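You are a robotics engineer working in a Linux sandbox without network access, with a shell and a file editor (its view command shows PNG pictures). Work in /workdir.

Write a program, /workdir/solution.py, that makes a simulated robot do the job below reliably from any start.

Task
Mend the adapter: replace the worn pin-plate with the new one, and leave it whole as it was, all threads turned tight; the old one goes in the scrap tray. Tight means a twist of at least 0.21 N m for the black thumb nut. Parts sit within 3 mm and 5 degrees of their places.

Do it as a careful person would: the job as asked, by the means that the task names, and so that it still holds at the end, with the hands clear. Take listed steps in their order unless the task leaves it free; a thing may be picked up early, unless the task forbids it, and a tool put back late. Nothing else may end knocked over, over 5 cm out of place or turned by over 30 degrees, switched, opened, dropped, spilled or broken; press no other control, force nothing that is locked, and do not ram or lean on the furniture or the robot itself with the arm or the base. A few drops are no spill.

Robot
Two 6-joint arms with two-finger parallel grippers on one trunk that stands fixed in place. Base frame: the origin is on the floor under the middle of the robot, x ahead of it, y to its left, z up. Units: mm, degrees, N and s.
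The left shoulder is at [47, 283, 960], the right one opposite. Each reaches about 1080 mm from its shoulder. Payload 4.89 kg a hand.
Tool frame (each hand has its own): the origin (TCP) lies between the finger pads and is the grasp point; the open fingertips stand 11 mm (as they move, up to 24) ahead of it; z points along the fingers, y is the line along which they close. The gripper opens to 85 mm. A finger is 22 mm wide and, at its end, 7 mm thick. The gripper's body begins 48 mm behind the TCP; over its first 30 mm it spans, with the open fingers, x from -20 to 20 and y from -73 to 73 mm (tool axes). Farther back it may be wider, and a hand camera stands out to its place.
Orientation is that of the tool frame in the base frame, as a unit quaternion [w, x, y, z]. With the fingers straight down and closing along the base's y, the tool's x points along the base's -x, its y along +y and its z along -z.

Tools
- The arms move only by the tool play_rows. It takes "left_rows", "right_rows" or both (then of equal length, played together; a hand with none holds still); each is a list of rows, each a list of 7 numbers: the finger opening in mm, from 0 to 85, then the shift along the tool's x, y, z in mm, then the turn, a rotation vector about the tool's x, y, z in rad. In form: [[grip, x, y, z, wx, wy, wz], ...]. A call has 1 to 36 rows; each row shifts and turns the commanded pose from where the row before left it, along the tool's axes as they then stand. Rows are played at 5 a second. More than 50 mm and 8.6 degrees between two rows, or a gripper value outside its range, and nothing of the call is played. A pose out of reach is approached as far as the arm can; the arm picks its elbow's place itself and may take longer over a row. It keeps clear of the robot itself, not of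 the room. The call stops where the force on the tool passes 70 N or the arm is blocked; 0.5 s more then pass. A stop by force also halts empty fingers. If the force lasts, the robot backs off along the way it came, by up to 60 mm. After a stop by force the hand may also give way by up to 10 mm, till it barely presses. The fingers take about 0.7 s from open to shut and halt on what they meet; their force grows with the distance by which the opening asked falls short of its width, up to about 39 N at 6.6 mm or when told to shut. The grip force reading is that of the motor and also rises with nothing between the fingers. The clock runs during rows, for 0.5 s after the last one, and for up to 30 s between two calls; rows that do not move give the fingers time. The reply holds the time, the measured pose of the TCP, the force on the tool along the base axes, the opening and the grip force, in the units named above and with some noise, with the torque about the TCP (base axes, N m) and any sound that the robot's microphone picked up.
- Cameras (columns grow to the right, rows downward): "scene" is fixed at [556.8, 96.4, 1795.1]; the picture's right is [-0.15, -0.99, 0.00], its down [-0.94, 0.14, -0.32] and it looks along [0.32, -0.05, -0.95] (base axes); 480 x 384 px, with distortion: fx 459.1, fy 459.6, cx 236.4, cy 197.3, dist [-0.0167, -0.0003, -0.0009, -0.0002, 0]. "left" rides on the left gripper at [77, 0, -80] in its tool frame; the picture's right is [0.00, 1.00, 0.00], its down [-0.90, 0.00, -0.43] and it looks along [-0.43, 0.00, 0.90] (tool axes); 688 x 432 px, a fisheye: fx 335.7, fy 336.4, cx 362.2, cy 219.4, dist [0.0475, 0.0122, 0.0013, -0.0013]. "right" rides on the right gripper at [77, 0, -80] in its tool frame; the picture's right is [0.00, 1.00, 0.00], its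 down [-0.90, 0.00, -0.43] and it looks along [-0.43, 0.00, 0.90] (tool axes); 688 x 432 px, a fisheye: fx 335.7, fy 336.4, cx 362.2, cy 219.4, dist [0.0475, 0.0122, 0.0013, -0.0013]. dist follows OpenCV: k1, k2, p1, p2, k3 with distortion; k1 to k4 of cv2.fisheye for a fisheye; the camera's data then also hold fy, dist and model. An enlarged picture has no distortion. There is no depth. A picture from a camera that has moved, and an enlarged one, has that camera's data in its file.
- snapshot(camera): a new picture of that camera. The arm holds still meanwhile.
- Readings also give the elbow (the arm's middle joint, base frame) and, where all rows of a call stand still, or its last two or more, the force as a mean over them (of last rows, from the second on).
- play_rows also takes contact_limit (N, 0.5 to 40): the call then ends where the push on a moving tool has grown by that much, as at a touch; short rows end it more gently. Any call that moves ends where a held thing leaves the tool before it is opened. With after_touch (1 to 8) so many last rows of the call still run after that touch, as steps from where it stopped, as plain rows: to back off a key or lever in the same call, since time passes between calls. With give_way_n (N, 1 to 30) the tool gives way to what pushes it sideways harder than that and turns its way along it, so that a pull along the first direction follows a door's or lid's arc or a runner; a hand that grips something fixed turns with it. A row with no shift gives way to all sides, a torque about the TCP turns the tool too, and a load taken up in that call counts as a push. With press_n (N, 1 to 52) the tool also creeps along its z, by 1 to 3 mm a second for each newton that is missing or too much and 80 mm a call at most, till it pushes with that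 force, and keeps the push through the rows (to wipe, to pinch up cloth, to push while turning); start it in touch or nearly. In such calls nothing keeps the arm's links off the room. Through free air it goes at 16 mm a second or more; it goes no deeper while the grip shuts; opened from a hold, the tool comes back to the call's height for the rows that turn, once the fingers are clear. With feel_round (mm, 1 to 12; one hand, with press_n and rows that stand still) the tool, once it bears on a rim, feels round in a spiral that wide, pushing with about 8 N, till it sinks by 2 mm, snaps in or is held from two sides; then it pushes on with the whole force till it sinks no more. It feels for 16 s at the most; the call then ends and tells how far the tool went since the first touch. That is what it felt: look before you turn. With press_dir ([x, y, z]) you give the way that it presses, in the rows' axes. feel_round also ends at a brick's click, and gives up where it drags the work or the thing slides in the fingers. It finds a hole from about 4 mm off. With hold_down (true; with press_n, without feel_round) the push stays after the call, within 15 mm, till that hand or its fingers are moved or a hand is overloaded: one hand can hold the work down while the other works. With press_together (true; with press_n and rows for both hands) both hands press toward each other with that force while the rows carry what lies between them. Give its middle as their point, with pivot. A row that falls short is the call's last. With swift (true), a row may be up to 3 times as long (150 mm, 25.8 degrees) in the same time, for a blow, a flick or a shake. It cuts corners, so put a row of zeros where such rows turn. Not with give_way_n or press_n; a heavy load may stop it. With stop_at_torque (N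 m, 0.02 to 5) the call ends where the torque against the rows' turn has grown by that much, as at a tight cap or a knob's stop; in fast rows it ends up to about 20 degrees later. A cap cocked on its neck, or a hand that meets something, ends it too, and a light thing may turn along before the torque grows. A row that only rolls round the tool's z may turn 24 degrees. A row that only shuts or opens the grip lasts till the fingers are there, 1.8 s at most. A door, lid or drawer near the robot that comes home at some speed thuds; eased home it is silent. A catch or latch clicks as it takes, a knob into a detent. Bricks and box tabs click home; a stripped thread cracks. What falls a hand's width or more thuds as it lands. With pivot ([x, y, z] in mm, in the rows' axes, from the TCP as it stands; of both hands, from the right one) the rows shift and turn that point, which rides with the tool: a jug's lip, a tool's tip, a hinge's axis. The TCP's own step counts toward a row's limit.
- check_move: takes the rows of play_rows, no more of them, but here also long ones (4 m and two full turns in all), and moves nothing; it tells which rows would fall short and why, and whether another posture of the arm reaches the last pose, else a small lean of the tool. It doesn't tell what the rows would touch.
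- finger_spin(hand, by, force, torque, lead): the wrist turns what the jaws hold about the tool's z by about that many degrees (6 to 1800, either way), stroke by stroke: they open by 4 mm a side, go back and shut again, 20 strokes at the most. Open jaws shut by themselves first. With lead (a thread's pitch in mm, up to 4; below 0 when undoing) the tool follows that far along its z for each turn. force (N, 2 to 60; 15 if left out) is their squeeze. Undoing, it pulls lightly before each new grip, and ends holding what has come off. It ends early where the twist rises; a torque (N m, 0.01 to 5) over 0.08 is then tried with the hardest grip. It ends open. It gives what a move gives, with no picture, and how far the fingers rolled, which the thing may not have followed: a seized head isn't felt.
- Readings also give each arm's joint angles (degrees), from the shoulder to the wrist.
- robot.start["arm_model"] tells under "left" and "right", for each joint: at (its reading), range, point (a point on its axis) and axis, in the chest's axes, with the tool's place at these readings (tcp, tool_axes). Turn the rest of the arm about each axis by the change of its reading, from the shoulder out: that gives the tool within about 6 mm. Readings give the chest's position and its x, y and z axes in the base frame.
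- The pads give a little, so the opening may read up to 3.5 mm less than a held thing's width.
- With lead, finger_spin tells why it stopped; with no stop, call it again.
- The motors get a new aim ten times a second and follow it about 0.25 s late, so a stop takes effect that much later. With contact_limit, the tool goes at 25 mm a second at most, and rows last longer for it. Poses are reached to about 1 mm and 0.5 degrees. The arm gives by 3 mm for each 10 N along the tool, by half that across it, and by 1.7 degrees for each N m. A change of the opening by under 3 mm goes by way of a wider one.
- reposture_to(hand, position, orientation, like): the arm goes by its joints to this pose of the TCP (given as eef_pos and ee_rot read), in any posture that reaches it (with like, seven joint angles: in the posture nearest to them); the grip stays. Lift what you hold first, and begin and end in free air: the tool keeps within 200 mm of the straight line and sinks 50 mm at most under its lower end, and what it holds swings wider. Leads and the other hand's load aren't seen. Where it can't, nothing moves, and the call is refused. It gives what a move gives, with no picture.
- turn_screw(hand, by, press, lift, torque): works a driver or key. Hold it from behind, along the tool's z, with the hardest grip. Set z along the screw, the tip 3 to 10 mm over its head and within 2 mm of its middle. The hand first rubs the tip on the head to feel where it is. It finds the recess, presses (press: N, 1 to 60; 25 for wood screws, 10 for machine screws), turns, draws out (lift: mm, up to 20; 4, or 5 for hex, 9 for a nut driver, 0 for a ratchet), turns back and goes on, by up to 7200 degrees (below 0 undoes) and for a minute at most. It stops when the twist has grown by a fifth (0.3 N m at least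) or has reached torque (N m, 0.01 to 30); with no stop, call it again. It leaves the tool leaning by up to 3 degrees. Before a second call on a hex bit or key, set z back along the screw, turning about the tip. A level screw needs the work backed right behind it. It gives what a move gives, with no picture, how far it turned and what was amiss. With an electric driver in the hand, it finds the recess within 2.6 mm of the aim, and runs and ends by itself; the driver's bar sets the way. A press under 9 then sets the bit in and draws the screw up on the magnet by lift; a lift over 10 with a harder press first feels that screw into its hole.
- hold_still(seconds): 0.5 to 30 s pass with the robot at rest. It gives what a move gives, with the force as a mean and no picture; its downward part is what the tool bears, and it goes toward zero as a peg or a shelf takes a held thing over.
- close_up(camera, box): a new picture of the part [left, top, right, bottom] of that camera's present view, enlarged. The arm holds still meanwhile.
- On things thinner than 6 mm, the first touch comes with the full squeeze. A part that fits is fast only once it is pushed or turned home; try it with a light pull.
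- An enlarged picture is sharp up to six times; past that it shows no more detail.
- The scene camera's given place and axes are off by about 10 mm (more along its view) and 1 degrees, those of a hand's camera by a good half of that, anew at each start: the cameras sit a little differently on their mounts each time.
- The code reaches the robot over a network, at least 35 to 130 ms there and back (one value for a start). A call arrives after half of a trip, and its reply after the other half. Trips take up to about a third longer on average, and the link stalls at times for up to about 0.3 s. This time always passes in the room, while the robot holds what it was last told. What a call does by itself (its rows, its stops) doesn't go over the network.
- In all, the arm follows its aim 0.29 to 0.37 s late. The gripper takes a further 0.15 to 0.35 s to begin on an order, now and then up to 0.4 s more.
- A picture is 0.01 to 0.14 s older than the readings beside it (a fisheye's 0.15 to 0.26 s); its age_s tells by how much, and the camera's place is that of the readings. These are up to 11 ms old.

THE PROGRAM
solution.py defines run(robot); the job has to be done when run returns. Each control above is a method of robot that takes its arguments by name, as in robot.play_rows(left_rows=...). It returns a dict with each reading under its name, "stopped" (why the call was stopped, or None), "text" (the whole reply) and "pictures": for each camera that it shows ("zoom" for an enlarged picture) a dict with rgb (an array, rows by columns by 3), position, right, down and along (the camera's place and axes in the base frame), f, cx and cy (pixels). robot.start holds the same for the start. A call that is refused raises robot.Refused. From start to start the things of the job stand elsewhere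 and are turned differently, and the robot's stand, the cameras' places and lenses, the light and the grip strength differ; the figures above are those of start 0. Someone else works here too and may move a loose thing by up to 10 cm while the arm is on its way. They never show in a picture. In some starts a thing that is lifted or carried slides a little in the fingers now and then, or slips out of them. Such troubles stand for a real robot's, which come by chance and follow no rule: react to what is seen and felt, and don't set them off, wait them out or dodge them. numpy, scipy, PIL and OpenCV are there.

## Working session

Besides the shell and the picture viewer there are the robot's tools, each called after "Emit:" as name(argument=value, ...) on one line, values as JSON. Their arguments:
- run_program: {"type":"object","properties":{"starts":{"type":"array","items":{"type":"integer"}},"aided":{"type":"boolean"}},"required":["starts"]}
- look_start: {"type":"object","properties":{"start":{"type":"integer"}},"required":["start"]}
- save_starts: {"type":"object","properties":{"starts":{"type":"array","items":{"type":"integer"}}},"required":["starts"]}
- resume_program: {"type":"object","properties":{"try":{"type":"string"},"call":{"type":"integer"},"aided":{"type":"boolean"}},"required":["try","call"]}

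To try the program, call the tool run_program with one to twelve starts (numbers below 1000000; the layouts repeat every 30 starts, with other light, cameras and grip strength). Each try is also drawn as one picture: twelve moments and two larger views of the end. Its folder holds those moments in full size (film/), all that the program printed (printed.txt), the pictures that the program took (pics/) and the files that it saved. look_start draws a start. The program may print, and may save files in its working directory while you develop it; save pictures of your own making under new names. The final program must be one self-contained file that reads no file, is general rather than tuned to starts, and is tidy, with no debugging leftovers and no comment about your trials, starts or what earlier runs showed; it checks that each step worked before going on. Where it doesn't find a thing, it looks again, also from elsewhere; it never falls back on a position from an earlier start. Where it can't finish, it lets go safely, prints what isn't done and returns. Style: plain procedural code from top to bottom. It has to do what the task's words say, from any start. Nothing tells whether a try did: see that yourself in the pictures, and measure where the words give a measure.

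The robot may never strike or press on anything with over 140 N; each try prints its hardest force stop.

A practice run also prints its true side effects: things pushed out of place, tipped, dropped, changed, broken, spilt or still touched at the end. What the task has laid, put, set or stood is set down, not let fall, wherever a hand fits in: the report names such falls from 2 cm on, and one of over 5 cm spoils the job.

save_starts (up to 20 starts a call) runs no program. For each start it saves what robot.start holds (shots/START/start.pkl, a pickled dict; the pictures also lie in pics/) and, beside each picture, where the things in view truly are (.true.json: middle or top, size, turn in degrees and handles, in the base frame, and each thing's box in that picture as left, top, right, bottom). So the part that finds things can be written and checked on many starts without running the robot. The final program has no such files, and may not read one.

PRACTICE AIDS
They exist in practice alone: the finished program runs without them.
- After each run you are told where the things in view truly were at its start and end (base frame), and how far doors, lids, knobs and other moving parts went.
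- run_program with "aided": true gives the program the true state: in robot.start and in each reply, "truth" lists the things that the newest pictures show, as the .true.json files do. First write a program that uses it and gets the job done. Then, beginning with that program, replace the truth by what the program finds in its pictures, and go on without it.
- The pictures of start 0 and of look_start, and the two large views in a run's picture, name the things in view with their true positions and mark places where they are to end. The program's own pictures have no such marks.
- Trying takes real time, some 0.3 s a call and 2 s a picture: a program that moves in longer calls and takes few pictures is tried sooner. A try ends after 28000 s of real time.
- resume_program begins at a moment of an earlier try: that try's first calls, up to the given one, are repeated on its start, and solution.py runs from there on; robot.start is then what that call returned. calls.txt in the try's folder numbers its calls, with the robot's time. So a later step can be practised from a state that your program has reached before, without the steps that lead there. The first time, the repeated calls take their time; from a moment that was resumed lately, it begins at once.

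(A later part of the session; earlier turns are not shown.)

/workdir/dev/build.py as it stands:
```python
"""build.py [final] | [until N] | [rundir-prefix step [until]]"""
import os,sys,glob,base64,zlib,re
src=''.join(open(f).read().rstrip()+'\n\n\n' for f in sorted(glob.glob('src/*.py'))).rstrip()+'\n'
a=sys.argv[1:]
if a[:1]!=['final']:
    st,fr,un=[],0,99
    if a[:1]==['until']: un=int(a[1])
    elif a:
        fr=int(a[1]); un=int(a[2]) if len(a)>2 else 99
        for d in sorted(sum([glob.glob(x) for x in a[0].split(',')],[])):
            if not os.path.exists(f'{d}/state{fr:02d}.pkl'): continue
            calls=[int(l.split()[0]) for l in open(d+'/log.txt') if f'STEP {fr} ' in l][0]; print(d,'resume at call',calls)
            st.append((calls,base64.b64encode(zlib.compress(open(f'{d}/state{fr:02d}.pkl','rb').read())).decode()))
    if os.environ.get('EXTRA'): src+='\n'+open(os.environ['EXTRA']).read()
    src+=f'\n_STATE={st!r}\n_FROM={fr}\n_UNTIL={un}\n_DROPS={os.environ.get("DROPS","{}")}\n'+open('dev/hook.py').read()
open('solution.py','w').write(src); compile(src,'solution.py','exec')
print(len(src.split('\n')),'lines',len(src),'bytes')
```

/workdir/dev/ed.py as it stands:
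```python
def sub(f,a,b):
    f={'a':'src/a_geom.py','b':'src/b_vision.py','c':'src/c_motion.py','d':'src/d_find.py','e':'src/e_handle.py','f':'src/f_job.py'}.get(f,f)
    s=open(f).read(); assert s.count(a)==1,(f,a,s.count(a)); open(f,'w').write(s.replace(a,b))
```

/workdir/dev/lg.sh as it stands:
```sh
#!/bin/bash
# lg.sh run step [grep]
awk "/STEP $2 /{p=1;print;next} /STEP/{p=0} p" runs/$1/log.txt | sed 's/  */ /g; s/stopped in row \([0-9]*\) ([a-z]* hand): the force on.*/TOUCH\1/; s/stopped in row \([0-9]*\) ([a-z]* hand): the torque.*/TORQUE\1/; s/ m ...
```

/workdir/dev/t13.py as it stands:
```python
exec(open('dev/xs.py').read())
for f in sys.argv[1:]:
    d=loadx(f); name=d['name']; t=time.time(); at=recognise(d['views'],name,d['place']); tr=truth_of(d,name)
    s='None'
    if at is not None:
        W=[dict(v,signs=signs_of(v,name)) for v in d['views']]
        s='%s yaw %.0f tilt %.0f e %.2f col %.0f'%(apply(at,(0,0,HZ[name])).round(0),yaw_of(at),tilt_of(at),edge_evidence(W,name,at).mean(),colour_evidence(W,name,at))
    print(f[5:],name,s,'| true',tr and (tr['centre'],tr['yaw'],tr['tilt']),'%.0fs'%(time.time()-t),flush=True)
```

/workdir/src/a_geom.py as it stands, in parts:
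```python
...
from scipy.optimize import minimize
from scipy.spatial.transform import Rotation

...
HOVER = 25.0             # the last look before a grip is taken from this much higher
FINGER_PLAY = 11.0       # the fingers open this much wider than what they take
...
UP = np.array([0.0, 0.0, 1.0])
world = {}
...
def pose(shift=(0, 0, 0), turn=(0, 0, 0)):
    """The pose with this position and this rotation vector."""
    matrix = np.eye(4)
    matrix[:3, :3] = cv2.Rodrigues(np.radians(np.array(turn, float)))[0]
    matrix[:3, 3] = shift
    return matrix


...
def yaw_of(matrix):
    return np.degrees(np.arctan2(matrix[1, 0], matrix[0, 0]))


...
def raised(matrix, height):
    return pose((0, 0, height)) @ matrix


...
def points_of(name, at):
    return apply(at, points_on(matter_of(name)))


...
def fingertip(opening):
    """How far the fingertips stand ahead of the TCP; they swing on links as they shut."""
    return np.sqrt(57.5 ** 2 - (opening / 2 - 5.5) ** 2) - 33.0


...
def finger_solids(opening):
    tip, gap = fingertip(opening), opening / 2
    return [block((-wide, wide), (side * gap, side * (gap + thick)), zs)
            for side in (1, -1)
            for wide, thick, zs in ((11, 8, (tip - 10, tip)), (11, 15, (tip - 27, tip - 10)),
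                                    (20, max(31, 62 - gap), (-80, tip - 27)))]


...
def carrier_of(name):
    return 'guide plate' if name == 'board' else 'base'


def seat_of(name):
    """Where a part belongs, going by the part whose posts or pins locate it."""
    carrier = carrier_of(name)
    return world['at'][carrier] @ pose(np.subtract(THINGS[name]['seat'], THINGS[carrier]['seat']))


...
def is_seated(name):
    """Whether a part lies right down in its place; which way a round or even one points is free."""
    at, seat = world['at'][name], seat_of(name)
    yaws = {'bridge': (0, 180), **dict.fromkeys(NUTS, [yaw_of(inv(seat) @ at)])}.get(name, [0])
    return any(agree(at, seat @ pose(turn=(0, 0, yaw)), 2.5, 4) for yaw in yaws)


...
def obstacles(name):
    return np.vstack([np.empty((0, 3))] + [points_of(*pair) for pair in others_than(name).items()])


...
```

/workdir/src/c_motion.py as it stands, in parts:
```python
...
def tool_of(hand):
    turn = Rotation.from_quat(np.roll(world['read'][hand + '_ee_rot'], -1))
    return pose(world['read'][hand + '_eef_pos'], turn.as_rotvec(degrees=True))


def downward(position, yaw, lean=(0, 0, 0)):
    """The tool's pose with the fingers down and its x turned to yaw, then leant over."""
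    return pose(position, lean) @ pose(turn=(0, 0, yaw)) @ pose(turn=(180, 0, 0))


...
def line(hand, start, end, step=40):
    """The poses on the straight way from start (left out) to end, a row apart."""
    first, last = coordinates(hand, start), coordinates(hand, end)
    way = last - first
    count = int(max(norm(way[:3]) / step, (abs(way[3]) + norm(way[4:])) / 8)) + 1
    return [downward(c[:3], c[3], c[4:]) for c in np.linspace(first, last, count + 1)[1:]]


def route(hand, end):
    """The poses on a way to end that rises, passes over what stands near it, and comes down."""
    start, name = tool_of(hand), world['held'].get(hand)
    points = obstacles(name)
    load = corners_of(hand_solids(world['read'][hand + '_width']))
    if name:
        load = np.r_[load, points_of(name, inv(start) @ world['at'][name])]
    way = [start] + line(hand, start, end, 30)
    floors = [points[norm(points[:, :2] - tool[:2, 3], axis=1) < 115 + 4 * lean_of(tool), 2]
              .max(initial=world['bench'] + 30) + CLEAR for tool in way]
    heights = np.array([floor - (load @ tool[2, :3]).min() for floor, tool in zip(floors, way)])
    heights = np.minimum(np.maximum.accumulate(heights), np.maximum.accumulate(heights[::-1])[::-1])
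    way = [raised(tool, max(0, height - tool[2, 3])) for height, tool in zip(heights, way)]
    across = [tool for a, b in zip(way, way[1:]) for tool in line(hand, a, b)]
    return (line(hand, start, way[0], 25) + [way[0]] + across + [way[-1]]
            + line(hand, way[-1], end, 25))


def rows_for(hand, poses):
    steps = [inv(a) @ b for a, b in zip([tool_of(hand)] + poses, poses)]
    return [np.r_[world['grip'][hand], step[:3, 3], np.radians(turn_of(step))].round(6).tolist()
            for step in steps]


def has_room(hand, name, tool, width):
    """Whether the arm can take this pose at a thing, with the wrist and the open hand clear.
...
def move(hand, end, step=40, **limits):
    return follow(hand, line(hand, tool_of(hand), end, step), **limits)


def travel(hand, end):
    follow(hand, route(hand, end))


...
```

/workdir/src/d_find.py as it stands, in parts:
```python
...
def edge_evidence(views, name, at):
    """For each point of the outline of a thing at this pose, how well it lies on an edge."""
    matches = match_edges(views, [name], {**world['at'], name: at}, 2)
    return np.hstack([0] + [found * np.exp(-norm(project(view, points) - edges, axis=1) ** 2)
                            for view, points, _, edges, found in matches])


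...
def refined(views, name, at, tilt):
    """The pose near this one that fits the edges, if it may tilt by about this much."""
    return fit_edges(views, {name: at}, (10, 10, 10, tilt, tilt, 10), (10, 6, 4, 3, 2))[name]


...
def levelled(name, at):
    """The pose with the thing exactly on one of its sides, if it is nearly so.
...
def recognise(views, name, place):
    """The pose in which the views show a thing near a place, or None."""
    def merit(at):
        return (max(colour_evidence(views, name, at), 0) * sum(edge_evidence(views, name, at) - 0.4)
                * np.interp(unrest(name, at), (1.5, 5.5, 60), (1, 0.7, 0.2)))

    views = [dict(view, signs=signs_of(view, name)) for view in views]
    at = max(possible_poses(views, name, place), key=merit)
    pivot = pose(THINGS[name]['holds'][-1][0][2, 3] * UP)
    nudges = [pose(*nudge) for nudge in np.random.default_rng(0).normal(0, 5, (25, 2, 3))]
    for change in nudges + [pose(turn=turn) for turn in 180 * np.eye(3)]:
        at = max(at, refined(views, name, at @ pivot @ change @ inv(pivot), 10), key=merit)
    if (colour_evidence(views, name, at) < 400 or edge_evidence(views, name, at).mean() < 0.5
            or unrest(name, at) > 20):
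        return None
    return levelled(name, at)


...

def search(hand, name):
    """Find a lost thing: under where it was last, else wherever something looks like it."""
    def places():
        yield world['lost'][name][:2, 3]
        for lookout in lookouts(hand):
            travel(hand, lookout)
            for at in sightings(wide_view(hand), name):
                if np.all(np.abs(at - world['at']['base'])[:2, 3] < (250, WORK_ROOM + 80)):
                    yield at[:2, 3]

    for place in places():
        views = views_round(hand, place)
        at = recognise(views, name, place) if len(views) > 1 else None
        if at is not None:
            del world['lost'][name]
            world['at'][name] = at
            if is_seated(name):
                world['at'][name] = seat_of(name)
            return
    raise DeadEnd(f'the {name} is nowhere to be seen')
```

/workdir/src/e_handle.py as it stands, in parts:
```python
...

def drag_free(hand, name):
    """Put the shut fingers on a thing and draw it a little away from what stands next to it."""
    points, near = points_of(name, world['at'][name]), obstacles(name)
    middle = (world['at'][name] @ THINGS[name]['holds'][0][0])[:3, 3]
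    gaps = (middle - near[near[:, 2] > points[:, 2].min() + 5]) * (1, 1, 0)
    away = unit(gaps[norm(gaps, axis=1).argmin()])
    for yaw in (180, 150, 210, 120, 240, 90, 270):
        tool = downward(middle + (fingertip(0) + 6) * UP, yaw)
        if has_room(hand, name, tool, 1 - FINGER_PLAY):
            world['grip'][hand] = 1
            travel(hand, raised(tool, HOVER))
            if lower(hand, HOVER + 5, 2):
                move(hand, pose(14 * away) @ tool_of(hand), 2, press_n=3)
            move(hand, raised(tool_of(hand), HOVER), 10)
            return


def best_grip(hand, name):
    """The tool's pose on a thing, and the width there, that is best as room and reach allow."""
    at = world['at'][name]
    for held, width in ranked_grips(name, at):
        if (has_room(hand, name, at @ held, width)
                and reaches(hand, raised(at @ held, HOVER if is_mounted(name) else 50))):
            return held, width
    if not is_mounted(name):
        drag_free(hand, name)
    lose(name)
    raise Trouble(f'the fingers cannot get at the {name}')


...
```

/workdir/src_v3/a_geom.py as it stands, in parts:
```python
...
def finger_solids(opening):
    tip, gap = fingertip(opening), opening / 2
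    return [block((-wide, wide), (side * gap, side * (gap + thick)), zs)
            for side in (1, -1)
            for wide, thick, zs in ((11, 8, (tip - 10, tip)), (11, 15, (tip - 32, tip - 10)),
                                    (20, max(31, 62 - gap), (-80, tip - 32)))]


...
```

View /workdir/runs/016_start22/film.png

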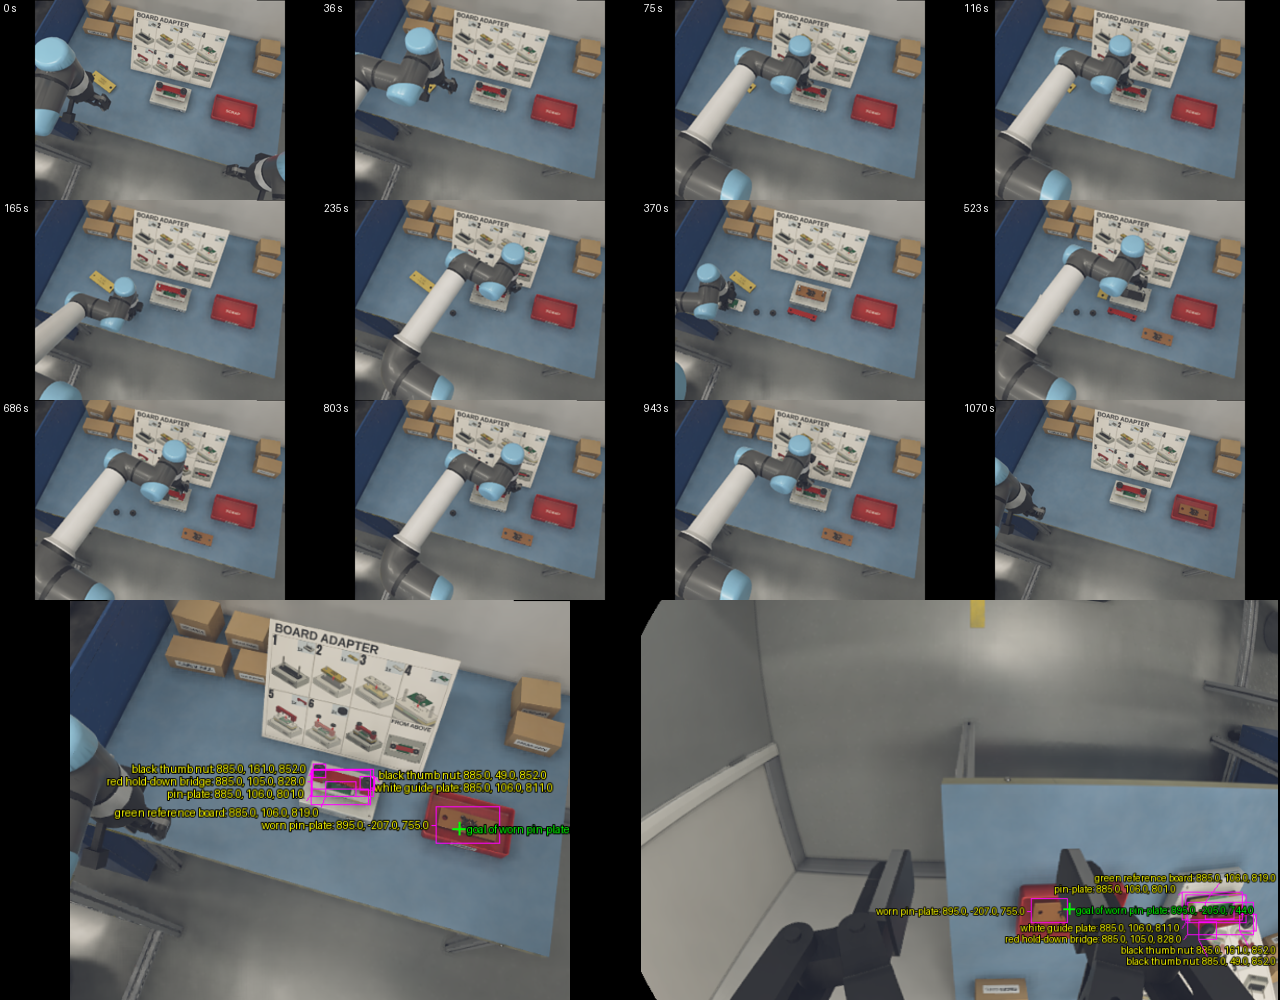

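```bash
cd /workdir; python - <<'E'
exec(open('dev/ed.py').read())
sub('a',"""(11, 15, (tip - 27, tip - 10)),
                                    (20, max(31, 62 - gap), (-80, tip - 27)))]""","""(11, 15, (tip - 32, tip - 10)),
                                    (20, max(31, 62 - gap), (-80, tip - 32)))]""")
sub('a',"from scipy.spatial.transform","from scipy.spatial import KDTree\nfrom scipy.spatial.transform")
s=open('src/e_handle.py').read(); i=s.index('def drag_free'); j=s.index('def best_grip')
s=s[:i]+'''def push_free(hand, name):
    """With shut fingers, push a thing that they can't get round to where it has more room."""
    points, near = points_of(name, world['at'][name]), obstacles(name)
    foot = np.r_[points[:, :2].mean(0), points[:, 2].min()]
    near = KDTree(near[near[:, 2] > foot[2] + 5])
    ways = [pose(turn=(yaw_of(world['at'][name]) + yaw) * UP)[:3, 0] for yaw in range(0, 360, 30)]
    ways.sort(key=lambda way: -near.query(points + 40 * way)[0].mean())
    for way, yaw in product(ways, (90, 270, 0, 180)):
        behind = foot + way * (np.min((points - foot) @ way) - 16) + (fingertip(0) + 3) * UP
        start = downward(behind, np.degrees(np.arctan2(way[1], way[0])) + yaw)
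        end = pose(50 * way) @ start
        if all(has_room(hand, name, tool, -FINGER_PLAY) for tool in (start, end)):
            world['grip'][hand] = 0
            travel(hand, raised(start, HOVER))
            if not move(hand, start, 3, contact_limit=4):
                move(hand, end, 3, contact_limit=4)
            move(hand, raised(tool_of(hand), HOVER), 10)
            return


'''+s[j:]
open('src/e_handle.py','w').write(s.replace('drag_free','push_free'))
sub('c',"""    points = obstacles(name)
    load =""","""    points, step = obstacles(name), 15 if name else 30
    load =""")
sub('c',"""    across = [tool for a, b in zip(way, way[1:]) for tool in line(hand, a, b)]
    return (line(hand, start, way[0], 25) + [way[0]] + across + [way[-1]]
            + line(hand, way[-1], end, 25))""","""    across = [tool for a, b in zip(way, way[1:]) for tool in line(hand, a, b, step)]
    return (line(hand, start, way[0], step) + [way[0]] + across + [way[-1]]
            + line(hand, way[-1], end, step))""")
sub('d',"(25, 2, 3)","(60, 2, 3)")
E
export OMP_NUM_THREADS=1; python dev/t13.py runs/018_start8/x029.pkl runs/018_start8/x030.pkl;  python dev/mont.py dev/m1.png 1 1.0 runs/018_start8/x029.jpg runs/018_start26/x016.jpg
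```

```text
018_start8/x029.pkl guide plate [705. 403. 758.] yaw -89 tilt 7 e 0.67 col 36122 | true ([706.0, 403.0, 757.0], -89.0, 7) 11s
018_start8/x030.pkl board [706. 403. 755.] yaw -90 tilt 170 e 0.73 col 9104 | true ([706.0, 404.0, 765.0], -89.0, 7) 9s
```

View /workdir/dev/m1.png

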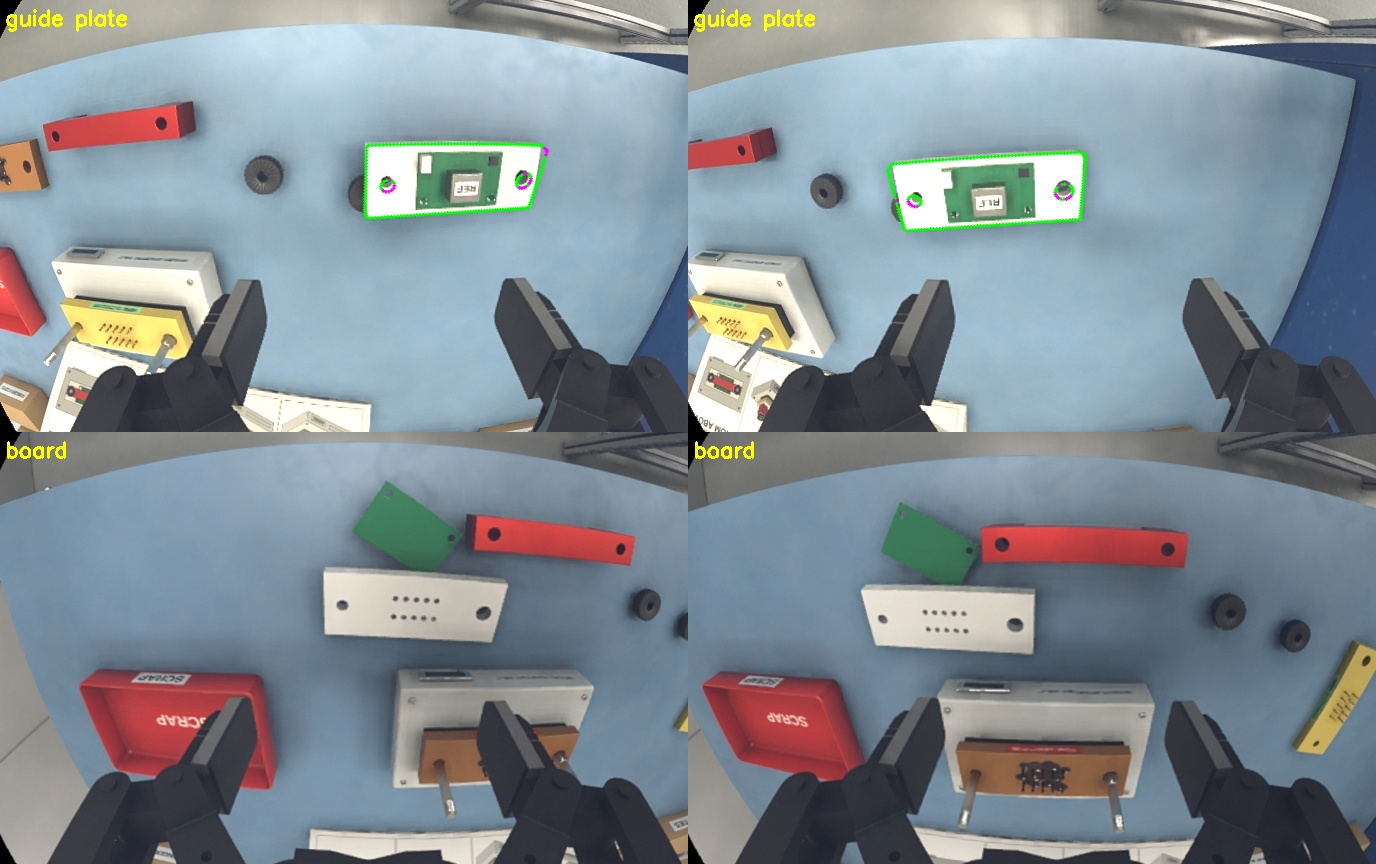

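```bash
cd /workdir; python - <<'E'
exec(open('dev/ed.py').read())
sub('d',"""            del world['lost'][name]
            world['at'][name] = at
            if is_seated(name):
                world['at'][name] = seat_of(name)
            return
""","""            note_found(views, name, at)
            return
""")
sub('d',"""def search(""",'''def note_found(views, name, at):
    """Note where a lost thing is. A board on its pins also shows how the plate under it lies."""
    del world['lost'][name]
    world['at'][name], carrier = at, carrier_of(name)
    if name == 'board':
        under = refined(views, carrier, at @ inv(seat_of(name)) @ world['at'][carrier], 5)
        if edge_evidence(views, carrier, under).mean() > 0.6:
            world['at'][carrier] = levelled(carrier, under)
    if is_seated(name):
        world['at'][name] = seat_of(name)


def search(''')
E
DROPS='dict(steps=[6],n=1,row=5)' python dev/build.py runs/018_start19 6 6
```

```text
runs/018_start19 resume at call 166
1620 lines 85745 bytes
```

```bash
cd /workdir; python - <<'E'
s=open('src_v3/c_motion.py').read(); open('/tmp/extra.py','w').write(s[s.index('def route'):s.index('def rows_for')])
E
EXTRA=/tmp/extra.py DROPS='dict(steps=[6],n=1,row=2)' python dev/build.py runs/018_start19 6 6
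```

```text
runs/018_start19 resume at call 166
1639 lines 86809 bytes
```

Emit:
resume_program(try="018_start19", call=166, aided=true)

```text
start 19: the program ran to its end; ended at 1167 s after 381 calls; force stops 0; side effects: none; picture: runs/019_start19/film.png
truly, at the start (base frame, mm): pin-plate middle [847.0, 318.0, 751.0], turned -8.0 degrees; white guide plate middle [885.0, 155.0, 811.0], turned -90.0 degrees; green reference board middle [885.0, 155.0, 819.0], turned -90.0 degrees; red hold-down bridge middle [885.0, 155.0, 828.0], turned -90.0 degrees; black thumb nut middle [885.0, 211.0, 852.0], turned -90.0 degrees; black thumb nut middle [885.0, 99.0, 852.0], turned -90.0 degrees; worn pin-plate middle [885.0, 155.0, 801.0], turned -90.0 degrees; scrap tray top [895.0, -155.0, 744.0], turned -90.0 degrees; white weighing cup middle [410.0, 760.0, 930.0], turned 0.0 degrees
truly, at the end (base frame, mm): pin-plate middle [847.0, 318.0, 751.0], turned -8.0 degrees; white guide plate middle [814.0, 474.0, 749.0], turned -90.0 degrees; green reference board middle [814.0, 474.0, 757.0], turned -90.0 degrees; red hold-down bridge middle [724.0, 441.0, 756.0], turned -90.0 degrees; black thumb nut middle [709.0, 304.0, 748.0], turned -163.0 degrees; black thumb nut middle [755.0, 237.0, 748.0], turned -156.0 degrees; worn pin-plate middle [734.0, 5.0, 751.0], turned -90.0 degrees; scrap tray top [895.0, -155.0, 744.0], turned -90.0 degrees
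Trying again: the worn pin-plate has slipped out of the fingers.
Trying again: the worn pin-plate is not to be seen.
Stopped: the worn pin-plate could not be put in place. Not done: take off the worn pin-plate; fit the new pin-plate; fit the guide plate; fit the board; fit the bridge; fit the second nut; fit the first nut; check the adapter; put the worn pin-plate in the scrap tray
```

```bash
cd /workdir; bash dev/lg.sh 019_start19 6 'push|EXAM|PRINT|lower|DROP|FIT' 190 | sed -n '/DROP row/,$p'
```

```text
 175 379.4 DROP row 2 of 15
 177 383.3 PRINT Trying again: the worn pin-plate has slipped out of the fingers.
 189 399.8 EXAMINE 003 worn pin-plate [829.14 99.21] True [841.12 148.27 795.21] yaw 82 tilt 0 e 0.61 ([842.0 149.0 790.0] -98.0 176) 12s
 192 417.6 FIT 004 adopt worn pin-plate 0.82 2 [841.73 148.93 789.21 0. 0. 82.47] d [ 0.73 -0.52 0. 0. 0. 0.36] ([842.0 149.0 790.0] -98.0 176)
 197 429.7 lower l 20 [840.7 148.8 881.7] [82.5 -0.1 -0.2] q -87.8 F [0.2 -0.2 -2.2] Mz 0.0 w 50.0
 199 433.5 FIT 005 measure_held worn pin-plate 0.82 1 [735.59 5.54 778.31 0.48 0.16 89.87] d [-0.21 -0.03 -0.7 -0. -0.5 -0.14] ([736.0 6.0 779.0] -90.0 176)
 202 438.0 lower l 10 [734.6 4.7 774.7] [90. -0.5 -0.6] q -68.2 F [-0.8 0.2 -0.1] Mz -0.04 w 50.0 TOUCH10
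 216 457.1 EXAMINE 006 worn pin-plate [735. 5.] True [735.55 3.72 756.26] yaw 90 tilt 0 e 0.79 ([736.0 4.0 751.0] -90.0 180) 12s
 219 474.8 FIT 007 adopt worn pin-plate 0.97 2 [736.03 4.51 750.26 -0. -0. 89.92] d [ 0.79 -0.47 -0. 0. 0. -0.05] ([736.0 4.0 751.0] -90.0 180)
 223 483.1 lower l 5 [736.8 4.1 780.6] [89.8 0.2 0.1] q -68.2 F [1.1 0.3 -1.1] Mz 0.02 w 50.2
 227 494.1 FIT 008 measure_held worn pin-plate 0.97 1 [736.64 5.3 780.59 -0.47 0.16 90.25] d [ 0.11 -0.07 0.03 0. 0.14 0. ] ([736.0 5.0 781.0] -90.0 180)
 230 498.6 lower l 10 [733.8 4.5 772.0] [90.2 0.4 0.2] q -67.8 F [0.4 0.0 1.1] Mz 0.0 w 50.2
 231 500.0 lower l 23 [733.8 4.5 772.0] [90.2 0.4 0.2] q -67.8 F [0.4 0.4 1.4] Mz -0.01 w 50.2 TOUCH4
 245 519.2 EXAMINE 009 worn pin-plate [735. 5.] True [733.32 3.6 756.07] yaw 90 tilt 0 e 0.81 ([734.0 4.0 751.0] -90.0 180) 12s
 248 536.8 FIT 010 adopt worn pin-plate 0.97 2 [733.59 4.11 750.07 0. -0. 90.33] d [ 0.5 -0.27 0. 0. -0. 0.11] ([734.0 4.0 751.0] -90.0 180)
 255 548.6 lower l 5 [733.5 4.2 781.1] [90.4 0.1 -0.1] q -67.6 F [0.5 -0.4 -1.4] Mz 0.01 w 49.9
 259 559.6 FIT 011 measure_held worn pin-plate 0.97 1 [733.58 6.06 780.59 -0.39 -0.09 90.01] d [ 0.15 -0.26 0.11 -0.01 0.15 -0.08] ([734.0 6.0 781.0] -90.0 179)
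 262 564.2 lower l 10 [735.8 4.0 773.7] [90.2 0.3 -0.2] q -67.8 F [0.5 -0.4 -0.5] Mz -0.02 w 49.9
 263 565.4 lower l 23 [735.8 4.0 773.6] [90.2 0.2 -0.1] q -67.8 F [-0.9 0.4 0.4] Mz -0.01 w 49.9 TOUCH3
 277 584.6 EXAMINE 012 worn pin-plate [735. 5.] True [735.6 3.83 756.31] yaw 90 tilt 0 e 0.79 ([736.0 4.0 751.0] -90.0 180) 12s
 280 602.3 FIT 013 adopt worn pin-plate 0.97 2 [735.83 4.5 750.31 0. -0. 90.02] d [ 0.67 -0.23 0. -0. 0. -0.18] ([736.0 4.0 751.0] -90.0 180)
 287 613.9 lower l 5 [735.1 4.5 782.5] [90.1 -0. 0.2] q -68.0 F [-0.3 0.9 -1.4] Mz -0.03 w 50.3
 291 624.8 FIT 014 measure_held worn pin-plate 0.97 1 [735.96 8.78 778.86 0.14 0.07 90.07] d [-0.12 0.34 -0.05 -0.01 0.1 -0.03] ([736.0 8.0 780.0] -90.0 180)
 294 629.3 lower l 10 [734.7 4.9 773.4] [90.2 0.1 0.2] q -67.9 F [0.0 -0.1 0.2] Mz -0.02 w 50.3 TOUCH10
 308 648.5 EXAMINE 015 worn pin-plate [735. 5.] True [734.45 4.49 755.88] yaw 90 tilt 0 e 0.77 ([735.0 5.0 751.0] -90.0 180) 12s
 311 665.8 FIT 016 adopt worn pin-plate 0.97 2 [734.85 4.8 749.88 0. -0. 89.99] d [ 0.32 -0.4 0. -0. 0. -0.17] ([735.0 5.0 751.0] -90.0 180)
 317 676.8 lower l 5 [735.4 5.7 781.2] [90.4 -0.1 -0.1] q -67.8 F [-1.0 0.5 -1.4] Mz 0.02 w 50.0
 321 687.7 FIT 017 measure_held worn pin-plate 0.97 1 [737.56 6.34 781.2 -0.25 0. 89.93] d [0.3 0.39 0.72 0. 0.09 0.18] ([737.0 6.0 782.0] -90.0 180)
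 324 692.5 lower l 10 [734.3 4.1 773.3] [89.7 -0.2 -0.1] q -68.4 F [-0.1 -0.7 0.2] Mz 0.01 w 50.0 TOUCH10
 338 711.4 EXAMINE 018 worn pin-plate [735. 5.] True [733.71 4.2 756.14] yaw 90 tilt 0 e 0.73 ([734.0 4.0 751.0] -90.0 180) 11s
 341 727.7 FIT 019 adopt worn pin-plate 0.97 2 [734.16 4.59 750.14 -0. -0. 89.58] d [ 0.4 -0.45 0. 0. 0. -0.09] ([734.0 4.0 751.0] -90.0 180)
 346 737.3 lower l 5 [734.5 4.7 782.1] [89.4 -0. -0.2] q -68.7 F [-0.2 0.3 -0.9] Mz 0.0 w 50.1
 350 748.2 FIT 020 measure_held worn pin-plate 0.97 1 [736.38 5.2 782.13 -0.17 0.24 90.41] d [-0.05 -0.11 -0.01 -0. 0.09 -0.22] ([737.0 5.0 783.0] -90.0 180)
 353 753.1 lower l 11 [735.6 5.3 774.1] [89.8 -0.1 -0.4] q -68.3 F [-0.3 0.6 0.7] Mz -0.01 w 50.1
 354 754.2 lower l 23 [735.6 5.3 774.1] [89.8 -0.1 -0.4] q -68.3 F [-0.2 0.9 1.4] Mz -0.02 w 50.1 TOUCH3
 368 773.4 EXAMINE 021 worn pin-plate [735. 5.] True [735.67 4.34 755.93] yaw 90 tilt 0 e 0.82 ([736.0 5.0 751.0] -90.0 180) 11s
 371 790.0 FIT 022 adopt worn pin-plate 0.97 2 [735.95 4.93 749.93 -0. 0. 89.95] d [ 0.59 -0.28 0. 0. -0. -0.05] ([736.0 5.0 751.0] -90.0 180)
 377 801.0 lower l 5 [736.4 4.9 781.1] [90.3 -0.2 0.1] q -68.0 F [-0.2 -1.0 -1.2] Mz 0.02 w 49.9
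 381 811.9 FIT 023 measure_held worn pin-plate 0.97 1 [737.02 6.07 780.51 0.11 -0.09 90.05] d [-0.15 -0.43 0.49 -0.01 0.13 0.11] ([737.0 6.0 781.0] -90.0 180)
 384 816.5 lower l 11 [735.6 3.9 773.5] [89.8 -0.3 0. ] q -68.5 F [0.4 0.6 0.1] Mz -0.04 w 49.9 TOUCH11
 398 835.6 EXAMINE 024 worn pin-plate [735. 5.] True [735.37 3.18 756.08] yaw 90 tilt 0 e 0.78 ([736.0 4.0 751.0] -90.0 180) 12s
 401 852.9 FIT 025 adopt worn pin-plate 0.97 2 [735.72 3.68 750.08 -0. -0. 89.52] d [ 0.5 -0.35 0. 0. 0. -0.1 ] ([736.0 4.0 751.0] -90.0 180)
 405 860.7 lower l 5 [735.6 3.9 781.0] [89.4 -0.2 -0.2] q -68.8 F [-0.3 0.4 -1.6] Mz -0.04 w 49.8
 409 871.6 FIT 026 measure_held worn pin-plate 0.97 1 [735.51 5.81 782.17 -0.05 0.24 90.51] d [ 0. 0.01 0.19 -0. 0.13 0.01] ([736.0 6.0 783.0] -89.0 180)
 412 876.9 lower l 11 [734.9 4.8 772.6] [89.8 -0.1 -0.6] q -68.3 F [0.5 -0.2 0.2] Mz 0.0 w 49.8 TOUCH11
 426 895.8 EXAMINE 027 worn pin-plate [735. 5.] True [734.61 4.39 756.26] yaw 90 tilt 0 e 0.77 ([735.0 5.0 751.0] -90.0 180) 12s
 429 913.6 FIT 028 adopt worn pin-plate 0.97 2 [735.22 5.01 750.26 0. -0. 89.92] d [ 0.62 -0.62 0. -0. 0. -0.16] ([735.0 5.0 751.0] -90.0 180)
 433 921.9 lower l 5 [734.8 4.9 780.8] [89.7 0.2 0.3] q -68.5 F [-0.4 -0.1 -1.3] Mz 0.04 w 49.9
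 437 932.7 FIT 029 measure_held worn pin-plate 0.97 1 [736.23 2.92 781.88 0.04 0.24 90.23] d [-0.12 0.09 -0.09 -0. 0.04 0.06] ([736.0 3.0 783.0] -90.0 180)
 440 937.5 lower l 11 [734.8 5.5 773.0] [89.8 0.1 0.1] q -68.3 F [-0.3 -0.6 0.0] Mz -0.03 w 49.9 TOUCH11
 454 956.6 EXAMINE 030 worn pin-plate [735. 5.] True [734.31 5.19 756.28] yaw 90 tilt 0 e 0.75 ([735.0 5.0 751.0] -90.0 180) 12s
 457 974.1 FIT 031 adopt worn pin-plate 0.97 2 [734.76 5.47 750.28 -0. 0. 90.07] d [ 0.28 -0.45 0. 0. -0. -0.21] ([735.0 5.0 751.0] -90.0 180)
 462 983.0 lower l 5 [734.1 6.0 781.1] [90. -0.3 0.2] q -68.4 F [0.4 0.6 -1.8] Mz -0.02 w 49.9
 466 994.0 FIT 032 measure_held worn pin-plate 0.97 1 [734.47 5.36 779.15 -0.24 0.08 90.22] d [ 0.32 0.46 -0.13 -0.01 0.15 0.15] ([735.0 5.0 780.0] -90.0 180)
 469 998.6 lower l 10 [735.3 5.5 773.0] [90. 0.1 0.2] q -68.1 F [-0.9 0.8 0.8] Mz -0.03 w 49.9 TOUCH10
 483 1017.7 EXAMINE 033 worn pin-plate [735. 5.] True [735.09 4.86 755.97] yaw 90 tilt 0 e 0.79 ([735.0 5.0 751.0] -90.0 180) 12s
 486 1035.5 FIT 034 adopt worn pin-plate 0.02 2 [734.14 4.24 749.97 0. -0. 90.24] d [-0.61 0.95 0. -0. 0. -0.08] ([754.0 -76.0 751.0] -93.0 180)
 486 1035.5 PRINT Trying again: the worn pin-plate is not to be seen.
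 498 1051.5 EXAMINE 035 worn pin-plate [735.09 4.86] True [753.45 -76.29 755.93] yaw 87 tilt 0 e 0.78 ([754.0 -76.0 751.0] -93.0 180) 11s
 501 1067.8 FIT 036 adopt worn pin-plate 0.97 2 [754.27 -75.52 749.93 0. -0. 86.76] d [ 0.81 -0.78 0. 0. -0. 0.05] ([754.0 -76.0 751.0] -93.0 180)
 506 1077.6 lower l 5 [753.5 -75.4 780.7] [86.9 -0.1 0.1] q -66.7 F [0.9 -1.0 -1.1] Mz 0.03 w 49.7
 510 1088.7 FIT 037 measure_held worn pin-plate 0.97 1 [733.67 7.08 780.97 0.01 0.08 90.06] d [-0.13 -0.03 0.34 -0. 0.08 0.06] ([734.0 7.0 782.0] -90.0 180)
 513 1093.3 lower l 10 [736.9 6.0 772.9] [90.2 -0.1 0.2] q -68.1 F [0.4 -0.2 0.7] Mz 0.05 w 49.7 TOUCH10
 527 1112.4 EXAMINE 038 worn pin-plate [735. 5.] True [736.49 5.35 755.83] yaw 90 tilt 0 e 0.77 ([737.0 6.0 751.0] -90.0 180) 12s
 530 1129.5 FIT 039 adopt worn pin-plate 0.97 2 [736.54 6.2 749.83 -0. 0. 90.08] d [ 0.84 -0.06 0. 0. -0. -0.1 ] ([737.0 6.0 751.0] -90.0 180)
 535 1138.6 lower l 5 [735.9 6.3 781.0] [90.3 0. -0.2] q -67.9 F [-0.1 -0.7 -1.7] Mz 0.03 w 49.9
 539 1149.5 FIT 040 measure_held worn pin-plate 0.97 1 [735.14 4.31 784.29 -0.37 0.08 89.98] d [-0.09 0.17 0.46 -0. 0.13 0.05] ([735.0 4.0 785.0] -90.0 180)
 542 1154.3 lower l 11 [733.7 5.8 773.1] [89.7 -0.2 -0.2] q -68.6 F [0.2 0.5 1.1] Mz -0.02 w 49.9
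 543 1155.5 lower l 23 [733.7 5.8 773.1] [89.7 -0.2 -0.1] q -68.6 F [-0.1 -0.3 -0.1] Mz 0.01 w 49.9 TOUCH3
 547 1166.5 PRINT Stopped: the worn pin-plate could not be put in place. Not done: take off the worn pin-plate; fit the new pin-plate; fit the guide plate; fit the board; fit the bridge; fit
```

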